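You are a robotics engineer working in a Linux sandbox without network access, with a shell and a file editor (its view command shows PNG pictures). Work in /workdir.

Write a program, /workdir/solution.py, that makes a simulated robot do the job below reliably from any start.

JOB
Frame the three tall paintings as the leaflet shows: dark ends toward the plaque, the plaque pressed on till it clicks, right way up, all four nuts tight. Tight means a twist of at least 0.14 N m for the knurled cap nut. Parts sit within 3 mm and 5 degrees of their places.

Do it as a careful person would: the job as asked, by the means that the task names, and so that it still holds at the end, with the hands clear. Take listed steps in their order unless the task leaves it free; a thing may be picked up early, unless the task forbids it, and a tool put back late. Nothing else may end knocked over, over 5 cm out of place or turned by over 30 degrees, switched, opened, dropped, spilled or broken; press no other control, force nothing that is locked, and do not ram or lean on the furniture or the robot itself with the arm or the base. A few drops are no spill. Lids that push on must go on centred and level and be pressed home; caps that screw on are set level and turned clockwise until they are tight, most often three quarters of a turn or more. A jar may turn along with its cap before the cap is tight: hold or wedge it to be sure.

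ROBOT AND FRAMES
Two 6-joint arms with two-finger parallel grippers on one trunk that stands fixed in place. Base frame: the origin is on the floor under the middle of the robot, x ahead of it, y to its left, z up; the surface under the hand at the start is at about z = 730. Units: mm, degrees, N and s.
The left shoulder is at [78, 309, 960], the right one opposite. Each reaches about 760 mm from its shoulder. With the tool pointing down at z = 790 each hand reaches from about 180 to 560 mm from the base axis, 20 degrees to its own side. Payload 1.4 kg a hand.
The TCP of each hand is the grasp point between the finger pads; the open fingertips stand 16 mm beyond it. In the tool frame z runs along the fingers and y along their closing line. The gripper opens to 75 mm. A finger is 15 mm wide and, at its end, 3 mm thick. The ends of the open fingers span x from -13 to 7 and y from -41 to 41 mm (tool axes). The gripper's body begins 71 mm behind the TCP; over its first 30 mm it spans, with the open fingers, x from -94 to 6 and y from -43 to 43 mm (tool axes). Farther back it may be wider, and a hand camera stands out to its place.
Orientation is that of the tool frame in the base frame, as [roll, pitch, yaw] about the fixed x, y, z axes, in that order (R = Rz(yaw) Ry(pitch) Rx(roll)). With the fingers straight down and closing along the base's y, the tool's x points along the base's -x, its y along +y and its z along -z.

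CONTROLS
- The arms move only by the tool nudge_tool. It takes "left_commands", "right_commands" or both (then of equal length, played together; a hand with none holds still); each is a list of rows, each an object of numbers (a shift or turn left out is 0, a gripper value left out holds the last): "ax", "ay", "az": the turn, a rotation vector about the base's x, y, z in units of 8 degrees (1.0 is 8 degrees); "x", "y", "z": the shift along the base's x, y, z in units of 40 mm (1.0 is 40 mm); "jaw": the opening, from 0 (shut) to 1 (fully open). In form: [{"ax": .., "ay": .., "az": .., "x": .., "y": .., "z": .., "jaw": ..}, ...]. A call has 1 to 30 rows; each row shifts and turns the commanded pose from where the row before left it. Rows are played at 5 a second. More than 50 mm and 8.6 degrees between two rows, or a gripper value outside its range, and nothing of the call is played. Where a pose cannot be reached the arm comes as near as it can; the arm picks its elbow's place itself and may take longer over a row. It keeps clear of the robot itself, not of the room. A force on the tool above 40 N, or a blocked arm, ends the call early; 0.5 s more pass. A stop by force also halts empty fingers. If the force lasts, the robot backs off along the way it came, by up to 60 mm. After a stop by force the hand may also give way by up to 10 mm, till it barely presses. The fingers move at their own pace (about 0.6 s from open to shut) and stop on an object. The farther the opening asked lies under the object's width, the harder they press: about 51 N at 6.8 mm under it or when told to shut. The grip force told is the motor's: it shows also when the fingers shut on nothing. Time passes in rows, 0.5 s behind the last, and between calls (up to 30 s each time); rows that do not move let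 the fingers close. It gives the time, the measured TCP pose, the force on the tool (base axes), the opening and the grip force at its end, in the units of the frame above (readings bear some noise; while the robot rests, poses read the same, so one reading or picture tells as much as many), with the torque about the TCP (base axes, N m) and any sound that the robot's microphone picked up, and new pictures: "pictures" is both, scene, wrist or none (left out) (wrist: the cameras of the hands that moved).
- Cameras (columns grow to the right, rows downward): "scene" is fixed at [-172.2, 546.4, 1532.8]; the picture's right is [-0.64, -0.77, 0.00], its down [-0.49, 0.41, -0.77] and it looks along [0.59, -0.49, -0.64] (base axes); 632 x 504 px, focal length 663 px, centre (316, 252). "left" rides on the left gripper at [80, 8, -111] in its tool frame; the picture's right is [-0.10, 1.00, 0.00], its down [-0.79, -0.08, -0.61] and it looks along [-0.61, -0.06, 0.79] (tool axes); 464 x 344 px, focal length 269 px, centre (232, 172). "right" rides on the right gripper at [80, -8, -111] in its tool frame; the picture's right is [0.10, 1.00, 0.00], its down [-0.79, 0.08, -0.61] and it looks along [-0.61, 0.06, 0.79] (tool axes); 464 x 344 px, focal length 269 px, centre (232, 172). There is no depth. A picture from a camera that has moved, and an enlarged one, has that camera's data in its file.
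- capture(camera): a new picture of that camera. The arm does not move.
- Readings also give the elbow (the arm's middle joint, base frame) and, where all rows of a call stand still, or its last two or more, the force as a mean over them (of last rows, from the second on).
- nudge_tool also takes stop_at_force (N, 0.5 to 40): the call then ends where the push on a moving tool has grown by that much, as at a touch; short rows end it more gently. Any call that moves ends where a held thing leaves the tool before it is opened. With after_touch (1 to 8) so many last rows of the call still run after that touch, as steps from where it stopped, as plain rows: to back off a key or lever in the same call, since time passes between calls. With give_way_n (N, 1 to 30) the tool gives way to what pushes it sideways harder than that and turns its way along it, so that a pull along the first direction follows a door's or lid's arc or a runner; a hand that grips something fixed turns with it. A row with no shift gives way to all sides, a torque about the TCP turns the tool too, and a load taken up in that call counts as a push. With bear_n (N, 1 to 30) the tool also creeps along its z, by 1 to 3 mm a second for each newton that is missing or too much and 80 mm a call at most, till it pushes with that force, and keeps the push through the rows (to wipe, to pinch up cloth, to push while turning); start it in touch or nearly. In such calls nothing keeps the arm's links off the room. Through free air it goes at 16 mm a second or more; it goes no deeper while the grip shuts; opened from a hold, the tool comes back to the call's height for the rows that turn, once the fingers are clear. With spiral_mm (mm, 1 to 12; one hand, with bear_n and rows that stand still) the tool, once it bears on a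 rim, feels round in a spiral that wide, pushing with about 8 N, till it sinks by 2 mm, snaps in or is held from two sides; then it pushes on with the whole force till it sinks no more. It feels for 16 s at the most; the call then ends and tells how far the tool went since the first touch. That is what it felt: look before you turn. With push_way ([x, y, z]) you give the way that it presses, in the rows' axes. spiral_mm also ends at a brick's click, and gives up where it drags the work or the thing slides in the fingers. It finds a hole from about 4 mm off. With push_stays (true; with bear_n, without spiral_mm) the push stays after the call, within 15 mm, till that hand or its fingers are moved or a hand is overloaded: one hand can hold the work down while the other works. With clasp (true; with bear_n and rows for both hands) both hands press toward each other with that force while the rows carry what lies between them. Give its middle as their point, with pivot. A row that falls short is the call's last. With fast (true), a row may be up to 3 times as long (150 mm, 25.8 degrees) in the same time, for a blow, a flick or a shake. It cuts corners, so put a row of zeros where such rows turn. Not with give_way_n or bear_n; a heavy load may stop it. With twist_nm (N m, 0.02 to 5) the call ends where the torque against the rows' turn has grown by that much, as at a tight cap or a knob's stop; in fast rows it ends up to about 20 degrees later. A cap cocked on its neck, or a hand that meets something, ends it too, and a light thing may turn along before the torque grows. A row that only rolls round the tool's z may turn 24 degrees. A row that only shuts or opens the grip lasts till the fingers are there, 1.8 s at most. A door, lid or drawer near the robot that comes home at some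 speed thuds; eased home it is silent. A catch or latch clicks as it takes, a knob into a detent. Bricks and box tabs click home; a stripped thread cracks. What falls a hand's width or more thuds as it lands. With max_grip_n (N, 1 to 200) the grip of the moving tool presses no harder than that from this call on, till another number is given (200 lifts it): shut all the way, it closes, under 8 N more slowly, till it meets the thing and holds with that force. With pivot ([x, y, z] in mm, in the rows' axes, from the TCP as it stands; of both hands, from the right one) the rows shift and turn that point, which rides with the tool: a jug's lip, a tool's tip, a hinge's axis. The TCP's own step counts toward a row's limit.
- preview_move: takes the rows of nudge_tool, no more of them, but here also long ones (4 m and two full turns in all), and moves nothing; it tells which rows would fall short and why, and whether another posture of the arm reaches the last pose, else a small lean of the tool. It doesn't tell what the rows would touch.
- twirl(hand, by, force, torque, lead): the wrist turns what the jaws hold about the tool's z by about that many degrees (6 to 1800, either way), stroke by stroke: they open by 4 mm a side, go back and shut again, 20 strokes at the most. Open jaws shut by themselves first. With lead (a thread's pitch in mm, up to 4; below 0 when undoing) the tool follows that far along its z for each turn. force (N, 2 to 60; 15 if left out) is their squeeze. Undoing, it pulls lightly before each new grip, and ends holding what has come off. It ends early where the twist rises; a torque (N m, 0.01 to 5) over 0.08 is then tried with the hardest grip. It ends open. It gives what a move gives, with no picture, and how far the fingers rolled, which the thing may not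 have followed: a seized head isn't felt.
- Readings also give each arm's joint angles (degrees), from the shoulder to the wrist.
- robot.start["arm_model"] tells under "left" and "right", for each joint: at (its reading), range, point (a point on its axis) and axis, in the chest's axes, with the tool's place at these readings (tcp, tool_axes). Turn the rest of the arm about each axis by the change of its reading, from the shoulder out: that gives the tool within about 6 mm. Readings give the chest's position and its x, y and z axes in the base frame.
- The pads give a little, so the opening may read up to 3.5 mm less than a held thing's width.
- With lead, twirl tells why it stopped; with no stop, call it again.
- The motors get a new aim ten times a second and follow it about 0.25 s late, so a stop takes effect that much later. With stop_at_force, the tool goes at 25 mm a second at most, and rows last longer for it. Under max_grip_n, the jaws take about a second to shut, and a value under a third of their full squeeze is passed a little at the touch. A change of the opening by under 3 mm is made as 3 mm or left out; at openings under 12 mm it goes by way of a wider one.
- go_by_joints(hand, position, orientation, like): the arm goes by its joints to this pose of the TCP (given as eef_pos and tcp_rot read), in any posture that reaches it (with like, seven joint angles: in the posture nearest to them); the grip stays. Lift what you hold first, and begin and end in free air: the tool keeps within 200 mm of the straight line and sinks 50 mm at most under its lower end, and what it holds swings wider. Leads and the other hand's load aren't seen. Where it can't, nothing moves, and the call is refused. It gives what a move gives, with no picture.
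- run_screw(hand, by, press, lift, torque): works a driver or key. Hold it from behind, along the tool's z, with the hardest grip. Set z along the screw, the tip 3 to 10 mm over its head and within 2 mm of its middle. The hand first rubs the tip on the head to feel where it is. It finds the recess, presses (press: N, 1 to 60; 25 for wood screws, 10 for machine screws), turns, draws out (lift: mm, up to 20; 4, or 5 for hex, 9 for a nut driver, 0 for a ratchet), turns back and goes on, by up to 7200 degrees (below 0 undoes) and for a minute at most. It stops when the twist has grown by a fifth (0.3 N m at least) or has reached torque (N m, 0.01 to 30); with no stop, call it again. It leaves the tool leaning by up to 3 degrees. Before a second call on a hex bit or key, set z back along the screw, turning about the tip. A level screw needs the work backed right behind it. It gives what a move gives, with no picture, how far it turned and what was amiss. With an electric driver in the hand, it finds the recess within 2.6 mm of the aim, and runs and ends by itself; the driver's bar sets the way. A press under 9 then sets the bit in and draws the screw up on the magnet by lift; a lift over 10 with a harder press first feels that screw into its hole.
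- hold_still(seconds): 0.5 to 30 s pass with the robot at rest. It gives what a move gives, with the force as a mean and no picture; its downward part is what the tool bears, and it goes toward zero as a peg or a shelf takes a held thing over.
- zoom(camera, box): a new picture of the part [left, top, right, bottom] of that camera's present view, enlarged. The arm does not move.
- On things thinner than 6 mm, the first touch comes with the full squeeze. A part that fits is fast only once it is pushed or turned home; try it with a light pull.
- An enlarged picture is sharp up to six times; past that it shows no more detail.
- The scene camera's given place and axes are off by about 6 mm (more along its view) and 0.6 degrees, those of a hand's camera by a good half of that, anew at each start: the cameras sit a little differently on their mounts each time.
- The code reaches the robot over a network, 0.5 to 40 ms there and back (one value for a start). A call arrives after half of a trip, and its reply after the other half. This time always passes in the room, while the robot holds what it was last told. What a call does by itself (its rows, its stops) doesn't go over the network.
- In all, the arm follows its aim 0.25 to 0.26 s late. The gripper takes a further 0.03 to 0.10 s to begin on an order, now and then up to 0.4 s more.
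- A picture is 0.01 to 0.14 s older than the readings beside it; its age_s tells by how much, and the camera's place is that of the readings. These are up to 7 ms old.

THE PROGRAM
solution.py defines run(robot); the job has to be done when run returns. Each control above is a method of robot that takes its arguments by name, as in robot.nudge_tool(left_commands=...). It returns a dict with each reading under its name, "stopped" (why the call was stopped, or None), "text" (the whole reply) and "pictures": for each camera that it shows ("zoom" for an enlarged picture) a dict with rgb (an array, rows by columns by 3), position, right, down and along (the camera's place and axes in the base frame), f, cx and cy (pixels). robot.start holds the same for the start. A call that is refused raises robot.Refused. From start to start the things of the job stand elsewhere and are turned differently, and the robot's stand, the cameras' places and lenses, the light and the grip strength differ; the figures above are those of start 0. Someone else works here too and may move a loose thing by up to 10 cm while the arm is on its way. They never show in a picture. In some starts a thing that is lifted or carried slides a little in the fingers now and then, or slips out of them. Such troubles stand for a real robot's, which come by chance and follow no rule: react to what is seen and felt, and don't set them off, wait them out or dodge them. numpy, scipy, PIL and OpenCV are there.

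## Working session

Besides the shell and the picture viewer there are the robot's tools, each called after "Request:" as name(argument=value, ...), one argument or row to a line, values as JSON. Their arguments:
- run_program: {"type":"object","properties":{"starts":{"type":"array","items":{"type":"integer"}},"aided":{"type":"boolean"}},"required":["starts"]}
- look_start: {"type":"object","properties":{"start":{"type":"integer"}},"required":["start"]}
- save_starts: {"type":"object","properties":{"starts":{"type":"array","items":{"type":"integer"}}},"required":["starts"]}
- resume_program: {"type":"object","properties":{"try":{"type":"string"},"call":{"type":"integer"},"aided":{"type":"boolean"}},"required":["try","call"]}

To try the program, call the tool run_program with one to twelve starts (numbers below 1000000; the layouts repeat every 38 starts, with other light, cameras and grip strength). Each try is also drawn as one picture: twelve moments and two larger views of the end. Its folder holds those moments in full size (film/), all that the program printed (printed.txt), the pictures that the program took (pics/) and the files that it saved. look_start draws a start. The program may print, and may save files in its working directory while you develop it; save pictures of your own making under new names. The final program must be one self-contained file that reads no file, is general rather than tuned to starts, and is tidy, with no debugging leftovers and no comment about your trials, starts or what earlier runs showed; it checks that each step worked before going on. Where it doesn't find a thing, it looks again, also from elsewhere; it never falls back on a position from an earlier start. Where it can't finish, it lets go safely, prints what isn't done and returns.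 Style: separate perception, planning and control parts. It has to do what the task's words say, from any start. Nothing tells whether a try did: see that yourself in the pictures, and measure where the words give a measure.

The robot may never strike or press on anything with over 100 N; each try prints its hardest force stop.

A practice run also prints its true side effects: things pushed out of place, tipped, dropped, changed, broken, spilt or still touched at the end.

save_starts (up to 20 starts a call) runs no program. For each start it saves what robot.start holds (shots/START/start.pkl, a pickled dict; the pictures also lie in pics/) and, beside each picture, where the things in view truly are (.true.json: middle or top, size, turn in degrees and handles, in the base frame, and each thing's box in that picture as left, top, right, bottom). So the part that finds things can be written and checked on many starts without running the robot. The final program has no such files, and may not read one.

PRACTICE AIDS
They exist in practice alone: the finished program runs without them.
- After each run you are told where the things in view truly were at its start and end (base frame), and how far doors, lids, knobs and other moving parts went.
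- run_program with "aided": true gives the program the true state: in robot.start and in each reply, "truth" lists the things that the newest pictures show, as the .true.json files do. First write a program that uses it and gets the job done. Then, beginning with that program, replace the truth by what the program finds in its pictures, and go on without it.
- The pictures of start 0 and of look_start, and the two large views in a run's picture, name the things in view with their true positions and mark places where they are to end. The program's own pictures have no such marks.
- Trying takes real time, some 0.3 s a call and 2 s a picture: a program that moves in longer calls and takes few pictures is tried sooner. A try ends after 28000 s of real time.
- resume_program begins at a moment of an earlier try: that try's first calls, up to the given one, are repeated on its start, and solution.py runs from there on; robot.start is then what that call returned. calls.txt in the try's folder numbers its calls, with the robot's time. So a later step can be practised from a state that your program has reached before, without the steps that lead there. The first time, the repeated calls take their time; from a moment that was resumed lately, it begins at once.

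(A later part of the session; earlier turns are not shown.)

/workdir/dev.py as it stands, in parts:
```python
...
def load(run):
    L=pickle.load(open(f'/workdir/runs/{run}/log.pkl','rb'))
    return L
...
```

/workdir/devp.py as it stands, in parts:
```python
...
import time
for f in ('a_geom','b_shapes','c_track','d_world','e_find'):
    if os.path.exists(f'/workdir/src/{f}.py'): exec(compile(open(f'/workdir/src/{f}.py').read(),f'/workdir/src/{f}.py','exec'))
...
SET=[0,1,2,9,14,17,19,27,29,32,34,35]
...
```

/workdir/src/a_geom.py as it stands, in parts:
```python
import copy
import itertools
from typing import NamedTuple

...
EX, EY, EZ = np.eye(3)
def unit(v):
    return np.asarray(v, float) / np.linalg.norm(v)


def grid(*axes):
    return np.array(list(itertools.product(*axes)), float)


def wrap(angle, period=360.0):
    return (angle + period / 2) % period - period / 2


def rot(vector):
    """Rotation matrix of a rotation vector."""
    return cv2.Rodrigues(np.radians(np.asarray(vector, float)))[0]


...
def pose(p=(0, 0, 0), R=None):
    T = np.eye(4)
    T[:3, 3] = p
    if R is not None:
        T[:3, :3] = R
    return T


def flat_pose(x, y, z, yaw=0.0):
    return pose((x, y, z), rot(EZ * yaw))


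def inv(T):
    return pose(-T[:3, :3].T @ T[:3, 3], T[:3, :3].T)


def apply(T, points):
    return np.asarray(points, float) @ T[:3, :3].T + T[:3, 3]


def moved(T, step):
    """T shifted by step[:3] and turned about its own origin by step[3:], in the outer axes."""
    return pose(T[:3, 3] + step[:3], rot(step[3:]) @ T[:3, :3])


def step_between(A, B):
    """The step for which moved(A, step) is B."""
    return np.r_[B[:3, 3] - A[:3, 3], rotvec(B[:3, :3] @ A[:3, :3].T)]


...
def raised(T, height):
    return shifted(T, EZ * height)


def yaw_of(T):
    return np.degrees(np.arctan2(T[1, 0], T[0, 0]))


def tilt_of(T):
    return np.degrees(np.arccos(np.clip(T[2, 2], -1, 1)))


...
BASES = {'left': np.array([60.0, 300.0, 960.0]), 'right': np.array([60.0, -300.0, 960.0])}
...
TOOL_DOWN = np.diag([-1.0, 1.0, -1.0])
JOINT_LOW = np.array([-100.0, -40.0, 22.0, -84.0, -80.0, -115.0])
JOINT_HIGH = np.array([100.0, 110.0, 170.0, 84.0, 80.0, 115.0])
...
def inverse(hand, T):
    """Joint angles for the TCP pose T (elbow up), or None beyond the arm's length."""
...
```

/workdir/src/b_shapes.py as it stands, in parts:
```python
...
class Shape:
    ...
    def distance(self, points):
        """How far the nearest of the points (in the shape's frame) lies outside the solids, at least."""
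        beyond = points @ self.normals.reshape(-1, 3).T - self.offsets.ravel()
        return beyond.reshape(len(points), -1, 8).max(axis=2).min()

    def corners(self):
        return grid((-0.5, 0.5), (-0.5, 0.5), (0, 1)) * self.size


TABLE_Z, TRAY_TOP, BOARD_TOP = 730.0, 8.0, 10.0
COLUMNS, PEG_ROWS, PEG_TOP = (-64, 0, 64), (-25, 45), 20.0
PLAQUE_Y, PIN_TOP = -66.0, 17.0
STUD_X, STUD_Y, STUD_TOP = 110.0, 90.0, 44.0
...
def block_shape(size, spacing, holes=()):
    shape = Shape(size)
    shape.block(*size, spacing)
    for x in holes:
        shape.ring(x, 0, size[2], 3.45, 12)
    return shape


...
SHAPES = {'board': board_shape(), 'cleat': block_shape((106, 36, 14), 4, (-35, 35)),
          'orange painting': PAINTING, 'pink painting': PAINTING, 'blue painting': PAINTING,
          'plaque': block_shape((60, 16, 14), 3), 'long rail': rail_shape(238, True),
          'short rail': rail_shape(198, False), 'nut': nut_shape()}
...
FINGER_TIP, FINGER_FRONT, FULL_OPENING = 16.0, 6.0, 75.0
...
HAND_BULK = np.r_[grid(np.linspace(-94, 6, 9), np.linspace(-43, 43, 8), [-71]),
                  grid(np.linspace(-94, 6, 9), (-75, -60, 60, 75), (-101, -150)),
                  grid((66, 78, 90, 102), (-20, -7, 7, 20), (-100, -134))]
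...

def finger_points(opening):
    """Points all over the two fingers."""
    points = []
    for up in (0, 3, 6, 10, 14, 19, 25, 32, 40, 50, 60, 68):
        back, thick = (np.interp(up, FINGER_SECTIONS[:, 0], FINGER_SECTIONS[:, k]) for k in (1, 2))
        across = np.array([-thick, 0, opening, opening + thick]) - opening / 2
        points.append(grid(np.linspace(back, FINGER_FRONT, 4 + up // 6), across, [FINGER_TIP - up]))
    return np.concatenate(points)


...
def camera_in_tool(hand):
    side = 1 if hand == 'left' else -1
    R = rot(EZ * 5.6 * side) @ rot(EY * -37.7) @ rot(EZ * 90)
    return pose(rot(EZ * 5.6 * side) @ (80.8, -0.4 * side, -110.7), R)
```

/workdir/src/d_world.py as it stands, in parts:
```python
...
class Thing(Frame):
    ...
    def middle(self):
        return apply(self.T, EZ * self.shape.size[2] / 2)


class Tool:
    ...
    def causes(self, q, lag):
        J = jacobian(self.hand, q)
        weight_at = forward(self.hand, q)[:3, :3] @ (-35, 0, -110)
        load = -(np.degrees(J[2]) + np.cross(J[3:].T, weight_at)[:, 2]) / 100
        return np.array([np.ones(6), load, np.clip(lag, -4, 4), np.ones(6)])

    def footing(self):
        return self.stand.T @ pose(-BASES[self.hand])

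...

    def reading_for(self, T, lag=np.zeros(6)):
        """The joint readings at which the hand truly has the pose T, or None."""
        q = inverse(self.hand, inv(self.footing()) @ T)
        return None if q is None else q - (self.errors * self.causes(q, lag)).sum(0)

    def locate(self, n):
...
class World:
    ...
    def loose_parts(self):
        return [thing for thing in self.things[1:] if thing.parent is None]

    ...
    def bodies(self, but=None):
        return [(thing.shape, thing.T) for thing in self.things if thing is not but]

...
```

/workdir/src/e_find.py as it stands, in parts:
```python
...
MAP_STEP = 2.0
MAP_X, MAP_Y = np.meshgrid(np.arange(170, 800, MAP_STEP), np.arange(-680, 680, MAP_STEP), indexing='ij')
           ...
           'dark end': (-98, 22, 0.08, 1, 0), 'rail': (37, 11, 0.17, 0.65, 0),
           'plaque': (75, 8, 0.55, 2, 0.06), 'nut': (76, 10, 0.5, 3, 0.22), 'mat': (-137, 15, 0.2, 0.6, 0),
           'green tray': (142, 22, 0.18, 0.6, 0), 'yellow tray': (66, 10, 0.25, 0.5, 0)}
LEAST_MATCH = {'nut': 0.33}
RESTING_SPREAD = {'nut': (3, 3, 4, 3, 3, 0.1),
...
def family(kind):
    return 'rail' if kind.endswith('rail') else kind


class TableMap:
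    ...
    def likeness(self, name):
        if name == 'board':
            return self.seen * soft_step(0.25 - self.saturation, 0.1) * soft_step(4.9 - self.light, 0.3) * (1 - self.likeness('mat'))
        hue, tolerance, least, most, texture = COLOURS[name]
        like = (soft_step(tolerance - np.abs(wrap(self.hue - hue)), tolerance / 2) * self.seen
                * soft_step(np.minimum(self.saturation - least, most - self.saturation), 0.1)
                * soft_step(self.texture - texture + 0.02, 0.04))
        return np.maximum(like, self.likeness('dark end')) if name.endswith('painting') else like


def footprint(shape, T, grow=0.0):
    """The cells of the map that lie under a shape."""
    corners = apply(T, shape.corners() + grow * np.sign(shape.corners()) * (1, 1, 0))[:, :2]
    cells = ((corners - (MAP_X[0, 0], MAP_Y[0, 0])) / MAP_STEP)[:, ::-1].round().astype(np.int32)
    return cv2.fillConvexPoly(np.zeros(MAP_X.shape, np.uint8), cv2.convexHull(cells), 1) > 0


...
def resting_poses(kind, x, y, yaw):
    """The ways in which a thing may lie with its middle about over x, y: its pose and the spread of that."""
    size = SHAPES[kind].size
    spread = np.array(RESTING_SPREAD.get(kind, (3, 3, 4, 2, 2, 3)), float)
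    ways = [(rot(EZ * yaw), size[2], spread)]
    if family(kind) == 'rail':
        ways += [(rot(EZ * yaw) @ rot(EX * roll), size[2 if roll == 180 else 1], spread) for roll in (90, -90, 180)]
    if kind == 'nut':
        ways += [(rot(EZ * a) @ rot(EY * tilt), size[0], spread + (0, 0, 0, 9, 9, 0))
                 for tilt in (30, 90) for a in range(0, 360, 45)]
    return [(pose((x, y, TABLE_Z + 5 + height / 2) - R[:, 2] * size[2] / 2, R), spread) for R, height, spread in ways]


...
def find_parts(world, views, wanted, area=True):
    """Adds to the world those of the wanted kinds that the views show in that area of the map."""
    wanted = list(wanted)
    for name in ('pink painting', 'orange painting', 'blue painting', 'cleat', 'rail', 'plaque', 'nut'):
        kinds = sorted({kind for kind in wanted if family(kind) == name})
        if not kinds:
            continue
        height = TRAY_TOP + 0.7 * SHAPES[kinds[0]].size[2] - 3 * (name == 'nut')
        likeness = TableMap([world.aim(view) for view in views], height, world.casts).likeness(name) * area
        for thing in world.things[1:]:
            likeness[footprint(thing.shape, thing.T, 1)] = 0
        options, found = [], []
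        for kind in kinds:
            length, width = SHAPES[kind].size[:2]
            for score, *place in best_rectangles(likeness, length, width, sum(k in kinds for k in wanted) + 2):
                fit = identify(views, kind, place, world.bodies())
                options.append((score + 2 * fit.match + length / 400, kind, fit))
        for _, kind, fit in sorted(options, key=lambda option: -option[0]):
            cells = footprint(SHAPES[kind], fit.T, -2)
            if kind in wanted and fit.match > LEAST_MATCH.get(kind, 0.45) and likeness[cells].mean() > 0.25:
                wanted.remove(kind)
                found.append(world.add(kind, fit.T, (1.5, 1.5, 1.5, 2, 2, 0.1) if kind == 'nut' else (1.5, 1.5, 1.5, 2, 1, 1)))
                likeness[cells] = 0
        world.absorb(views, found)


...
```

View /workdir/v/a.png

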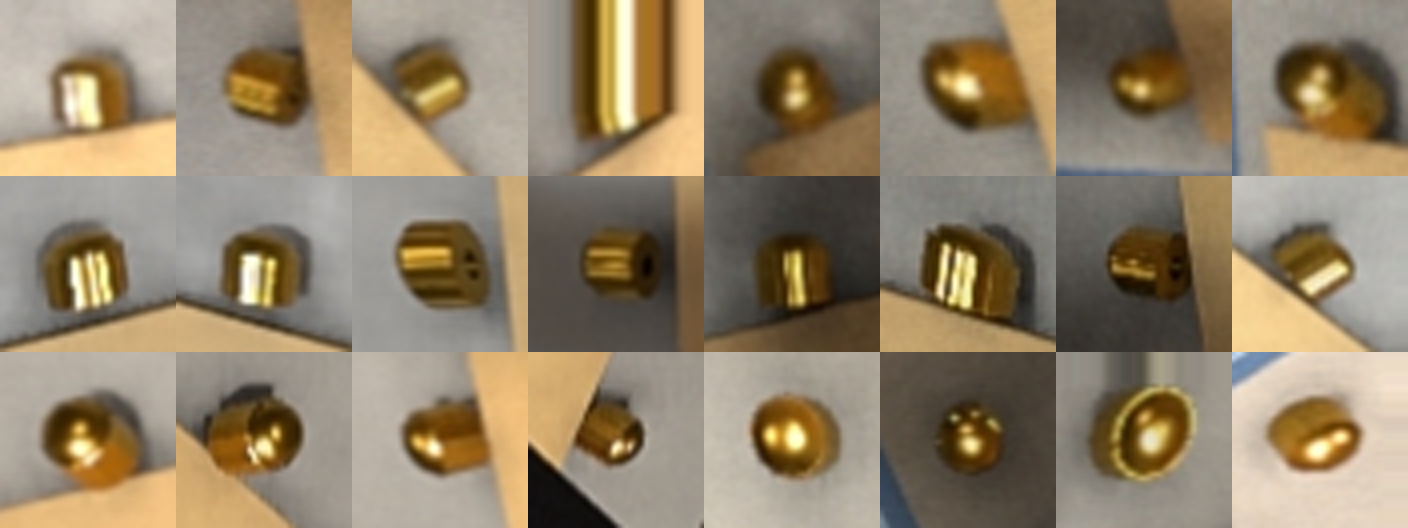

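```bash
cd /workdir && python3 - <<'E'
p='src/e_find.py';s=open(p).read()
s=s.replace("'nut': (76, 10, 0.5, 3, 0.22)","'nut': (77, 10, 0.3, 3, 0.25), 'rag': (85, 20, 0.5, 9, 0)")
s=s.replace('''        return np.maximum(like, self.likeness('dark end')) if name.endswith('painting') else like
''','''        if name == 'nut':
            rag = cv2.morphologyEx(np.uint8(self.likeness('rag') > 0.5), cv2.MORPH_OPEN, np.ones((16, 16)))
            return like * (1 - cv2.dilate(rag, np.ones((31, 31))))
        return np.maximum(like, self.likeness('dark end')) if name.endswith('painting') else like
''')
s=s.replace("RESTING_SPREAD.get(kind, (3, 3, 4, 2, 2, 3))","RESTING_SPREAD.get(kind, (3, 3, 4, 0.7, 1, 3))")
s=s.replace("(1.5, 1.5, 1.5, 2, 2, 0.1) if kind == 'nut' else (1.5, 1.5, 1.5, 2, 1, 1)))","FOUND_SPREAD.get(name, (1.5, 1.5, 1.5, 0.5, 0.5, 1))))")
s=s.replace("LEAST_MATCH = {","FOUND_SPREAD = {'nut': (1.5, 1.5, 1.5, 2, 2, 0.1), 'rail': (1.5, 1.5, 1.5, 2, 0.5, 0.5)}\nLEAST_MATCH = {")
open(p,'w').write(s)
E
cat > src/f_plan.py <<'E'


# ======================================================================
# Planning: where each part belongs, how to hold it and how to get it there
# ======================================================================


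class Slot(NamedTuple):
    """A part's place on the board, and the height of its origin when it first meets what it goes onto."""
    kind: str
    local: np.ndarray
    entry: float


SLOTS = ([Slot('cleat', flat_pose(x, 10, BOARD_TOP, 90), PEG_TOP) for x in COLUMNS]
         + [Slot(colour + ' painting', flat_pose(x, 10, BOARD_TOP, 90), BOARD_TOP + 14)
            for colour, x in zip(('orange', 'pink', 'blue'), COLUMNS)]
         + [Slot('plaque', flat_pose(0, PLAQUE_Y, BOARD_TOP), PIN_TOP)]
         + [Slot('long rail', flat_pose(0, y, BOARD_TOP), STUD_TOP) for y in (STUD_Y, -STUD_Y)]
         + [Slot('short rail', flat_pose(x, 0, BOARD_TOP, 90), STUD_TOP - 12) for x in (STUD_X, -STUD_X)]
         + [Slot('nut', flat_pose(x, y, BOARD_TOP + 24), STUD_TOP)
            for x, y in ((STUD_X, STUD_Y), (-STUD_X, -STUD_Y), (-STUD_X, STUD_Y), (STUD_X, -STUD_Y))])

LEANS = (0, 8, 16, 24, 32, -10, -20, -30)
GRIP_DEPTH = {'cleat': 10, 'plaque': 9, 'rail': 11, 'nut': 13.5}
CARRY_HEIGHT, BODY_FRONT = 62.0, 165.0
PARKED = {'left': pose((290, 480, 930), TOOL_DOWN), 'right': pose((290, -480, 930), TOOL_DOWN)}


class Grasp(NamedTuple):
    """A hand, its tool pose in the part's frame, the part's width between the fingers and their opening before."""
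    cost: float
    hand: str
    local: np.ndarray
    width: float
    opening: float


class Leg(NamedTuple):
    cost: float
    grasp: Grasp
    goal: np.ndarray


def pinches(tip, up, closing, width, cost):
    """Grasps from the side up, at all leans about the closing line, with the fingertips as low as the point tip."""
    upright = np.c_[np.cross(up, closing), closing, -up]
    for lean, hand in itertools.product(LEANS, BASES):
        R = upright @ rot(EY * -lean)
        origin = tip + up * 7.25 * abs(np.sin(np.radians(lean))) - R @ (-1.25, 0, FINGER_TIP)
        yield Grasp(cost + ((lean - 4) / 20) ** 2 * (1 + (lean < 0)), hand, pose(origin, R), width, width + 6)


def grasps(kind, T):
    """The ways to take a part that lies at T. Long parts are held so that the camera sees their near end."""
    size, vertical = SHAPES[kind].size, T[2, :3]
    k = np.abs(vertical).argmax()
    up = np.eye(3)[k] * np.sign(vertical[k])
    closings = [side * axis for axis in np.eye(3) for side in (1, -1) if axis @ up == 0 and axis @ size < 62]
    if kind == 'nut' and k == 2:
        closings = [rot(EZ * yaw) @ EX for yaw in range(0, 360, 20)]
    elif kind == 'nut':
        up = unit(vertical * (1, 1, 0))
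        closings = [np.cross(EZ, up), np.cross(up, EZ)]
    found = []
    for closing in closings:
        back = np.cross(up, closing)
        height, width, length = (np.linalg.norm(size * axis) for axis in (up, closing, back))
        tip = EZ * size[2] / 2 + up * (height / 2 - min(GRIP_DEPTH.get(family(kind), 11), height - 2.5))
        for shift, cost in ((max(length / 2 - 53, 0), 0), (length / 2 - 35, 0.6))[:1 + (length > 100)]:
            found += pinches(tip + shift * back, up, closing, width, cost + 0.5 * (width > length + 1))
    return found


def alike(kind, T):
    """The poses in which a part looks as it does at T."""
    period = {'nut': 20, 'cleat': 180, 'rail': 180}.get(family(kind), 360)
    return [T @ flat_pose(0, 0, 0, yaw) for yaw in range(0, 360, period)]


def lowest(kind, T):
    return apply(T, SHAPES[kind].points)[:, 2].min()


def carry_lift(kind, T):
    """How far a part at T must rise to clear everything."""
    return max(TABLE_Z + CARRY_HEIGHT - lowest(kind, T), 20)


def reach_cost(world, hand, T):
    """How awkward the true tool pose T is for the arm; infinite where it can't be taken."""
    q = world.tools[hand].reading_for(T)
    if q is None or apply(T, HAND_BULK)[:, 0].min() < BODY_FRONT:
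        return np.inf
    margin = np.minimum(q - JOINT_LOW, JOINT_HIGH - q) - (0, 0, 6, 0, 0, 0)
    return np.inf if margin.min() < 2 else float((np.maximum(1 - margin / (20, 20, 30, 12, 20, 25), 0) ** 2).sum())


class Scene:
    """What stands in the way of a hand that works on one thing."""

    def __init__(self, world, thing):
        self.world, self.thing = world, thing
        self.bodies = [(shape, inv(T)) for shape, T in world.bodies(thing)]
        self.ground = [(shape, inv(T)) for name, (shape, T) in world.fixtures.items() if name != 'mat']

    @staticmethod
    def gap(bodies, points):
        near = [(shape, back) for shape, back in bodies
                if (np.abs(apply(back, points[0])) < shape.size / 2 + 250).all()]
        return min([shape.distance(apply(back, points)) for shape, back in near], default=99)

    def room(self, T, opening):
        """The room that the fingers have beside things; none where the hand meets the table or its bulk anything."""
        fingers, bulk = apply(T, finger_points(opening)), apply(T, HAND_BULK)
        if (min(fingers[:, 2].min() - TABLE_Z, self.gap(self.ground, fingers)) < 1
                or min(bulk[:, 2].min() - TABLE_Z, self.gap(self.bodies + self.ground, bulk)) < 7):
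            return 0
        return self.gap(self.bodies, fingers)

    def reach(self, grasp, T, lift):
        tool = T @ grasp.local
        cost = reach_cost(self.world, grasp.hand, tool)
        return cost if cost == np.inf else cost + reach_cost(self.world, grasp.hand, raised(tool, lift)) / 2

    def usable(self, options, T):
        """The grasps that fit a part at T, each with its best opening; the easiest first."""
        lift, found = carry_lift(self.thing.kind, T), []
        for grasp in options:
            cost = self.reach(grasp, T, lift)
            if cost < np.inf:
                room, gap = max((min(self.room(T @ grasp.local, grasp.width + 2 * gap), gap), gap)
                                for gap in (7, 5, 3))
                if room > 1:
                    found.append(grasp._replace(cost=grasp.cost + cost + 2 / room, opening=grasp.width + 2 * gap))
        return sorted(found, key=lambda grasp: grasp.cost)

    def best_leg(self, options, goals, bound=np.inf, stroke=0):
        """The cheapest leg to one of the goals, or None. From there the part must be able to turn by stroke."""
        best, lift = None, carry_lift(self.thing.kind, goals[0])
        for grasp, goal in itertools.product(options, goals):
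            if grasp.cost >= bound:
                break
            cost = grasp.cost + self.reach(grasp, goal, lift)
            if cost < bound and stroke:
                cost += self.reach(grasp, goal @ flat_pose(0, 0, 0, stroke), 0)
            if cost < bound:
                room = self.room(goal @ grasp.local, grasp.width + 5)
                cost += 1 / room if room > 0.5 else np.inf
            if cost < bound:
                best, bound = Leg(cost, grasp, goal), cost
        return best


def resting_places(world, thing, turns, keep_out):
    """Free level places on the mat or a tray for the thing, in one of the orientations turns; the nearest first."""
    cells = {name: footprint(*body) for name, body in world.fixtures.items()}
    tray = cells['green tray'] | cells['yellow tray']
    level = (tray | cells['mat']) & (cv2.morphologyEx(np.uint8(tray), cv2.MORPH_GRADIENT, np.ones((7, 7))) == 0)
    taken = [footprint(shape, T, 0) for shape, T in world.bodies(thing) + keep_out] + [cells['leaflet']]
    level, free = (MAP_STEP * cv2.distanceTransform(np.uint8(mask), cv2.DIST_L2, 3)
                   for mask in (level, ~np.any(taken, axis=0)))
    middles = np.argwhere(level[::8, ::8] > 0) * 8
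    body = (grid(np.linspace(-0.5, 0.5, 15), (-0.5, 0, 0.5), (-0.5, 0.5))) * thing.shape.size
    places = []
    for R in turns:
        under = np.clip(middles[:, None] + (body @ R.T)[:, :2] / MAP_STEP, 0, np.array(MAP_X.shape) - 1).astype(int)
        space = free[under[..., 0], under[..., 1]].min(1)
        fits = (level[under[..., 0], under[..., 1]].min(1) > 0) & (space > 14)
        for (i, j), gap in zip(middles[fits], space[fits]):
            T = pose((MAP_X[i, j], MAP_Y[i, j], 0) - R[:, 2] * thing.shape.size[2] / 2, R)
            places.append((np.hypot(*(T[:2, 3] - thing.T[:2, 3])) / 400 + 20 / min(gap, 40), T, tray[i, j]))
    places.sort(key=lambda place: place[0])
    return [(cost, raised(T, TABLE_Z + TRAY_TOP * on_tray - lowest(thing.kind, T))) for cost, T, on_tray in places]


def upright(thing):
    return tilt_of(thing.T) < 40


def righted(thing):
    """Orientations in which a thing that is let go falls upright or, from its back, onto its side."""
    R = thing.T[:3, :3]
    if upright(thing):
        return [np.eye(3)]
    if tilt_of(thing.T) > 135:
        return [R @ rot(axis * turn) for axis in (EX, EY) for turn in (55, -55) if axis is EX or thing.kind == 'nut']
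    return [rot(unit(np.cross(R[:, 2], EZ)) * (tilt_of(thing.T) - left)) @ R for left in (26,)]


def plan_rest(world, thing, picks, onward=None, keep_out=()):
    """A leg to a free place, from which one of the grasps onward, if given, can take the thing again."""
    scene, best, tried = Scene(world, thing), None, 0
    round_part = thing.kind == 'nut' and upright(thing)
    turns = [rot(EZ * yaw) @ R for R in righted(thing) for yaw in range(0, 360, 360 if round_part else 30)]
    for cost, T in resting_places(world, thing, turns, list(keep_out)):
        bound, goals = best.cost if best else np.inf, alike(thing.kind, T) if round_part else [T]
        if tried > 60 or cost >= bound:
            break
        if onward:
            second = scene.best_leg(onward, alike(thing.kind, T), bound - cost)
            cost += second.cost if second else np.inf
        first = scene.best_leg(picks, goals, bound - cost)
        best = first._replace(cost=first.cost + cost) if first else best
        tried += best is not None
    return best


def varied(options, count):
    """The first grasps of each hand that differ in more than their turn about a nut's axis."""
    chosen = {}
    for grasp in options:
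        key = grasp.hand, round(grasp.local[2, 2], 2), round(grasp.local[2, 0], 2), round(np.hypot(*grasp.local[:2, 3]))
        chosen.setdefault(key, grasp)
    return list(chosen.values())[:count]


def plan_leg(world, thing, slot):
    """The next leg of a part's way to its slot, and whether it ends there."""
    scene, goal = Scene(world, thing), world.board.T @ slot.local
    picks = scene.usable(grasps(thing.kind, thing.T), thing.T)
    if not upright(thing):
        return plan_rest(world, thing, picks), False
    if thing.kind == 'nut':
        picks = varied(picks, 12)
    direct = scene.best_leg(picks, alike(thing.kind, goal), stroke=-STROKE * (thing.kind == 'nut'))
    if direct and direct.cost < 6:
        return direct, True
    onward = [grasp._replace(cost=leg.cost) for grasp in grasps(thing.kind, goal)
              for leg in [scene.best_leg([grasp], [goal], stroke=-STROKE * (thing.kind == 'nut'))] if leg]
    onward.sort(key=lambda grasp: grasp.cost)
    relay = onward and plan_rest(world, thing, picks[:12], varied(onward, 6) if thing.kind == 'nut' else onward[:10])
    return (direct, True) if direct and not (relay and relay.cost < direct.cost + 2) else (relay or None, False)


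STROKE = 60


def vantage(world, hand, point, yaw, lean, distance):
    """A tool pose from which the hand's camera looks at a point, leaning no more than it must; or None."""
    camera = camera_in_tool(hand)
    ahead = camera[:3, 3] + distance * unit(camera[:3, 2] + 0.17 * camera[:3, 1])
    for tried in range(lean, 40, 3):
        R = rot(EZ * yaw) @ rot(EY * -tried) @ TOOL_DOWN
        T = pose(point - R @ ahead, R)
        if reach_cost(world, hand, T) < 1:
            return T
    return None


def table_edge(world):
    shape, T = world.fixtures['mat']
    return apply(T, shape.corners())[:, 0].min() - 22


def board_hull(start, end):
    """Bodies that cover the board's way between two poses."""
    step = step_between(start, end)
    return [(SHAPES['board'], moved(start, step * share)) for share in np.linspace(0, 1, 8)]


def working_pose(world):
    """Where to slide the board: near the robot, wholly on the table and between the trays."""
    T, shape = world.board.T, world.board.shape
    trays = [(body, inv(at)) for name, (body, at) in world.fixtures.items() if name.endswith('tray')]
    outline = shape.points[shape.points[:, 2] == 2]
    skew, options = wrap(yaw_of(T), 90), []
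    for share, y in itertools.product((0, 0.5, 1), np.arange(-40, 41, 5) + world.fixtures['mat'][1][1, 3]):
        goal = flat_pose(0, y, TABLE_Z, yaw_of(T) - share * skew)
        goal[0, 3] = max(table_edge(world) + 4 - apply(goal, outline)[:, 0].min(), 385)
        gap = min(Scene.gap(trays, apply(at, outline)) for _, at in board_hull(T, goal)[3:])
        studs = apply(goal, grid((-STUD_X, STUD_X), (-STUD_Y, STUD_Y), [0]))[:, :2]
        far = max(min(np.linalg.norm(stud - base[:2]) for base in BASES.values()) for stud in studs)
        options.append((far / 20 - min(gap, 14) + abs(share * skew) / 20 + abs(y - T[1, 3]) / 40, goal))
    return min(options, key=lambda option: option[0])[1]


def plan_slide(world, goal):
    """A leg that takes the board by one of its pegs and slides it to goal."""
    board = world.board
    scene = Scene(world, board)
    studs = [(block_shape((8, 8, STUD_TOP), 1000), flat_pose(x, y, 0)) for x, y, _ in grid((-STUD_X, STUD_X), (-STUD_Y, STUD_Y), [0])]
    legs = []
    for x, y in itertools.product(COLUMNS, PEG_ROWS):
        for yaw in range(0, 360, 30):
            for grasp in pinches(np.array([x, y, BOARD_TOP + 2.5]), EZ, rot(EZ * yaw) @ EX, 6, np.hypot(x, y) / 40):
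                cost = grasp.cost + scene.reach(grasp, board.T, 50) + scene.reach(grasp, goal, 50)
                legs += [Leg(cost, grasp._replace(opening=24), goal)] * (cost < np.inf)
    for leg in sorted(legs, key=lambda leg: leg.cost):
        hand = apply(leg.grasp.local, np.r_[finger_points(24), HAND_BULK])
        if (min(scene.room(T @ leg.grasp.local, 24) for T in (board.T, goal)) > 4
                and Scene.gap([(shape, inv(T)) for shape, T in studs], hand) > 8):
            return leg
    return None
E
sed -i "s/'e_find'):/'e_find','f_plan'):/" devp.py
python3 - <<'E'
p='/workdir/src/d_world.py';s=open(p).read()
s=s.replace('''    def reading_for(self, T, lag=np.zeros(6)):
        """The joint readings at which the hand truly has the pose T, or None."""
        q = inverse(self.hand, inv(self.footing()) @ T)
        return None if q is None else q - (self.errors * self.causes(q, lag)).sum(0)
''','''    def rough_reading_for(self, T):
        q = inverse(self.hand, inv(self.footing()) @ T)
        return None if q is None else q - self.errors[0]

    def reading_for(self, T, lag):
        """The joint readings at which the hand truly has the pose T, or None."""
        q = inverse(self.hand, inv(self.footing()) @ T)
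        return None if q is None else q - (self.errors * self.causes(q - self.errors[0], lag)).sum(0)
''')
open(p,'w').write(s)
p='/workdir/src/f_plan.py';s=open(p).read()
s=s.replace("q = world.tools[hand].reading_for(T)","q = world.tools[hand].rough_reading_for(T)")
s=s.replace("\n\nSTROKE = 60\n","").replace("CARRY_HEIGHT, BODY_FRONT = 62.0, 165.0","CARRY_HEIGHT, BODY_FRONT, STROKE = 62.0, 165.0, 60.0")
open(p,'w').write(s)
p='/workdir/src/b_shapes.py';s=open(p).read()
s=s.replace("def finger_points(opening):","@functools.lru_cache(maxsize=64)\ndef finger_points(opening):")
open(p,'w').write(s)
p='/workdir/src/a_geom.py';s=open(p).read()
s=s.replace("import copy\n","import copy\nimport functools\n")
open(p,'w').write(s)
E
cat > an26.py <<'E'
# offline planner check on the surveyed worlds
from devp import *
import sys
def lean_of(g):return round(np.degrees(np.arcsin(g.local[2,0])))
for s in [int(a) for a in sys.argv[1:]] or SET:
    W=pickle.load(open(f'/tmp/F{s}.pkl','rb'));W.fixtures={k:(block_shape(sh.size,1000),T) for k,(sh,T) in W.fixtures.items()};t0=time.time()
    G=working_pose(W);leg=plan_slide(W,G);print(s,'board',W.board.T[:2,3].round(),round(yaw_of(W.board.T)),'->',G[:2,3].round(),round(yaw_of(G)),leg and (leg.grasp.hand[0],lean_of(leg.grasp),round(leg.cost,1)),end=' | ')
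    W.board.local=G
    for slot in SLOTS:
        c=[t for t in W.loose_parts() if t.kind==slot.kind]
        if not c:print('none',end=' ');continue
        t=c[0];print(slot.kind[:2],end=':')
        for k in range(4):
            leg,final=plan_leg(W,t,slot)
            if leg is None:print('FAIL',t.middle.round(),end=' ');break
            print(f'{leg.grasp.hand[0]}{lean_of(leg.grasp)}({leg.cost:.1f})',end=' ' if final else '>')
            if final:break
            t.local=leg.goal if tilt_of(leg.goal)<1 else flat_pose(*leg.goal[:2,3],lowest(t.kind,leg.goal),yaw_of(leg.goal))
        t.parent,t.local=W.board,slot.local
    print('t',round(time.time()-t0))
E
(python3 an21.py 0 1 2 9 14 17 > /tmp/o1 2>&1 & python3 an21.py 19 27 29 32 34 35 > /tmp/o2 2>&1; wait); cat /tmp/o1 /tmp/o2 | sed 's/std.*//'; (python3 an26.py 0 1 2 9 14 17 > /tmp/o1 2>&1 & python3 an26.py 19 27 29 32 34 35 > /tmp/o2 2>&1; wait); cat /tmp/o1 /tmp/o2
```

```text
0 16 t 3 19 BAD nut [284. 129. 739.] [1. 0. 1.] 0 22 90; 
1 16 t 3 22 BAD nut [292. 206. 742.] [ 1.  0. -1.] 0 3 29; 
2 16 t 4 21 
9 16 t 3 19 
14 16 t 3 20 BAD short rail [371. 154. 739.] [ 2. 17. -2.] 0 90 90; 
17 16 t 3 20 
19 16 t 3 18 
27 16 t 3 22 
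29 16 t 5 19 BAD nut [279. 245. 739.] [ 1. -0.  0.] 0 3 90; 
32 16 t 3 21 BAD nut [321. 338. 739.] [ 1. -0. -1.] 0 19 90; 
34 16 t 3 22 
35 16 t 3 19 
Traceback (most recent call last):
  File "/workdir/an26.py", line 7, in <module>
    G=working_pose(W);leg=plan_slide(W,G);print(s,'board',W.board.T[:2,3].round(),round(yaw_of(W.board.T)),'->',G[:2,3].round(),round(yaw_of(G)),leg and (leg.grasp.hand[0],lean_of(leg.grasp),round(leg.cost,1)),end=' | ')
                          ~~~~~~~~~~^^^^^
  File "/workdir/src/f_plan.py", line 285, in plan_slide
    legs += [Leg(cost, grasp._replace(opening=24), goal)] * (cost < np.inf)
            ~~~~~~~~~~~~~~~~~~~~~~~~~~~~~~~~~~~~~~~~~~~~~~^~~~~~~~~~~~~~~~~
TypeError: can't multiply sequence by non-int of type 'numpy.bool'
Traceback (most recent call last):
  File "/workdir/an26.py", line 7, in <module>
    G=working_pose(W);leg=plan_slide(W,G);print(s,'board',W.board.T[:2,3].round(),round(yaw_of(W.board.T)),'->',G[:2,3].round(),round(yaw_of(G)),leg and (leg.grasp.hand[0],lean_of(leg.grasp),round(leg.cost,1)),end=' | ')
                          ~~~~~~~~~~^^^^^
  File "/workdir/src/f_plan.py", line 285, in plan_slide
    legs += [Leg(cost, grasp._replace(opening=24), goal)] * (cost < np.inf)
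            ~~~~~~~~~~~~~~~~~~~~~~~~~~~~~~~~~~~~~~~~~~~~~~^~~~~~~~~~~~~~~~~
TypeError: can't multiply sequence by non-int of type 'numpy.bool'
```

```bash
cd /workdir && python3 - <<'E'
p='/workdir/src/f_plan.py';s=open(p).read()
s=s.replace("                legs += [Leg(cost, grasp._replace(opening=24), goal)] * (cost < np.inf)\n","                if cost < np.inf:\n                    legs.append(Leg(cost, grasp._replace(opening=24), goal))\n")
open(p,'w').write(s)
E
(python3 an26.py 0 1 2 9 14 17 > /tmp/o1 2>&1 & python3 an26.py 19 27 29 32 34 35 > /tmp/o2 2>&1; wait); cat /tmp/o1 /tmp/o2
```

```text
/workdir/src/f_plan.py:203: RuntimeWarning: invalid value encountered in scalar subtract
  first = scene.best_leg(picks, goals, bound - cost)
0 board [ 430. -134.] -97 -> [ 385. -152.] -97 ('r', 0, np.float64(0.7)) | cl:r0(0.6) cl:r0(0.6) cl:r0(0.6) or:r0(0.5) pi:r-8(0.5) bl:r0(0.5) pl:r0(1.8)>r-8(1.3) lo:l-32(4.1) lo:l0(0.4) sh:r-16(1.5) sh:l-8(0.5) nu:r10(2.7) nu:l-8(0.9) nu:FAIL [454.  63. 744.] nu:r-24(3.4) t 18
1 board [408.  31.] -14 -> [385.  33.] -7 ('l', 0, np.float64(0.7)) | cl:r0(0.6) cl:r-8(0.6) cl:r-16(0.9) or:r0(0.5) pi:r-8(0.5) bl:r-16(0.8) pl:r-8(1.3) lo:l0(0.6) lo:l0(0.4) sh:l-8(0.6) sh:l0(0.5) nu:l-8(0.7) nu:l0(0.7) nu:l-8(0.6) nu:FAIL [288. 209. 741.] t 19
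2 board [569.  33.] 98 -> [428.  32.] 90 ('l', -16, np.float64(1.8)) | cl:r0(0.6) cl:r-8(0.6) cl:r-16(1.1) or:r-16(1.9)>r0(0.5) pi:r-16(1.7)>r-8(0.5) bl:r-16(2.8)>r-16(1.3) pl:r-16(2.0) lo:l0(0.6) lo:l-8(0.6) sh:l-16(1.7) sh:l-8(0.6) nu:l0(0.9) nu:l-32(3.4) nu:l-8(0.7) nu:l-8(0.7) t 4
9 board [ 479. -116.] 175 -> [ 389. -126.] 180 ('r', -8, np.float64(0.7)) | cl:r0(0.6) cl:r0(0.6) cl:r0(0.6) or:r-8(1.5)>r0(0.5) pi:r-8(1.5)>r0(0.6) bl:r-8(1.2)>r0(0.5) pl:r0(1.0) lo:l-8(1.8)>r-8(0.6) lo:FAIL [419. 351. 740.] sh:l0(0.5) sh:l-32(2.9) nu:l-32(3.2) nu:l-24(1.7) nu:l-8(1.8)>r0(1.0) nu:l-8(0.6) t 6
14 board [552. -39.] -87 -> [435. -35.] -87 ('r', -16, np.float64(1.2)) | cl:r-8(0.9) cl:r-8(0.6) cl:r0(0.6) or:r-16(1.1) pi:r-16(0.9) bl:r-16(1.4) pl:r-8(1.7) lo:l-16(1.4) lo:l0(0.4) sh:l-32(2.6) sh:FAIL [370. 174. 737.] nu:l-32(5.9)>r-32(2.7) nu:FAIL [443. 164. 744.] nu:l-16(1.1) nu:l-16(1.5) t 13
17 board [569.  34.] -88 -> [425.  32.] -90 ('l', -24, np.float64(1.6)) | cl:r10(4.6)>r-24(1.6) cl:r-8(0.6) cl:r-8(0.6) or:r-16(1.4) pi:r-16(0.9) bl:r-16(1.4) pl:r-8(1.3) lo:l-8(0.6) lo:l0(0.4) sh:l-8(0.5) sh:l0(0.5) nu:l-32(3.0) nu:l-24(1.8) nu:l-8(0.7) nu:l-8(0.7) t 3
/workdir/src/f_plan.py:203: RuntimeWarning: invalid value encountered in scalar subtract
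  first = scene.best_leg(picks, goals, bound - cost)
19 board [ 378. -126.] 26 -> [ 385. -126.] 26 ('r', 0, np.float64(0.7)) | cl:r0(0.6) cl:r0(0.7) cl:r0(0.6) or:r0(0.5) pi:r0(0.5) bl:r0(0.5) pl:r-8(1.4) lo:l0(0.6) lo:FAIL [368. 306. 747.] sh:r-8(0.7) sh:l-8(0.5) nu:r-8(0.7) nu:FAIL [410.  72. 744.] nu:FAIL [454.  68. 744.] nu:FAIL [227. 123. 740.] t 33
27 board [514. -83.] -88 -> [385. -73.] -88 ('r', -8, np.float64(0.7)) | cl:r0(0.6) cl:r0(0.8) cl:r0(0.6) or:r-8(0.6) pi:r-16(0.8) bl:r-8(0.5) pl:r0(2.3) lo:l-16(1.0) lo:l0(0.4) sh:l-32(3.1) sh:l0(0.5) nu:l-24(4.2)>r-24(1.8) nu:l-8(0.7) nu:l-8(0.7) nu:l-24(1.8) t 3
29 board [395.   8.] -169 -> [385.   5.] -180 ('r', -8, np.float64(0.7)) | cl:r-8(0.6) cl:r0(0.6) cl:r0(0.6) or:r0(1.5)>r-8(0.5) pi:r0(1.2)>r0(0.5) bl:r-8(1.2)>r0(0.6) pl:r-8(1.1) lo:l-8(0.6) lo:l0(0.4) sh:l0(0.5) sh:l-8(0.7) nu:l0(0.7) nu:l-8(0.7) nu:l-32(2.7) nu:FAIL [282. 250. 739.] t 22
32 board [507.  66.] 180 -> [397.  48.] 180 ('l', 0, np.float64(0.7)) | cl:r-16(1.0) cl:r-8(0.6) cl:r0(0.6) or:r-8(2.2)>r-16(0.9) pi:r-8(1.2)>r-8(0.5) bl:r-16(1.6)>r0(0.6) pl:r-16(1.7) lo:l-8(0.6) lo:l-8(0.4) sh:l0(0.5) sh:l-8(0.6) nu:l-8(0.6) nu:l-8(0.9) nu:l-24(2.1) nu:l-16(0.9) t 4
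34 board [572. -71.] -86 -> [437. -70.] -86 ('r', -16, np.float64(1.2)) | cl:r-8(0.6) cl:r-8(0.6) cl:r0(0.6) or:r-16(1.1) pi:r-24(1.5) bl:r-16(1.0) pl:r0(2.3) lo:l-24(1.8) lo:FAIL [552. 378. 738.] sh:FAIL [526. 224. 749.] sh:l-8(0.5) nu:FAIL [611. 120. 744.] nu:l-8(0.7) nu:l-16(1.2) nu:r-16(1.1) t 14
35 board [538. -36.] -95 -> [438. -31.] -90 ('r', -16, np.float64(1.0)) | cl:r-16(1.0) cl:r-8(0.6) cl:r0(0.6) or:r-16(1.1) pi:r-24(1.5) bl:r-16(1.3) pl:r-8(1.7) lo:l-24(1.8) lo:l-8(0.5) sh:l-24(2.0) sh:FAIL [380. 133. 738.] nu:r-32(3.1) nu:l-24(1.7) nu:FAIL [571. 158. 744.] nu:l-16(1.2) t 11
```

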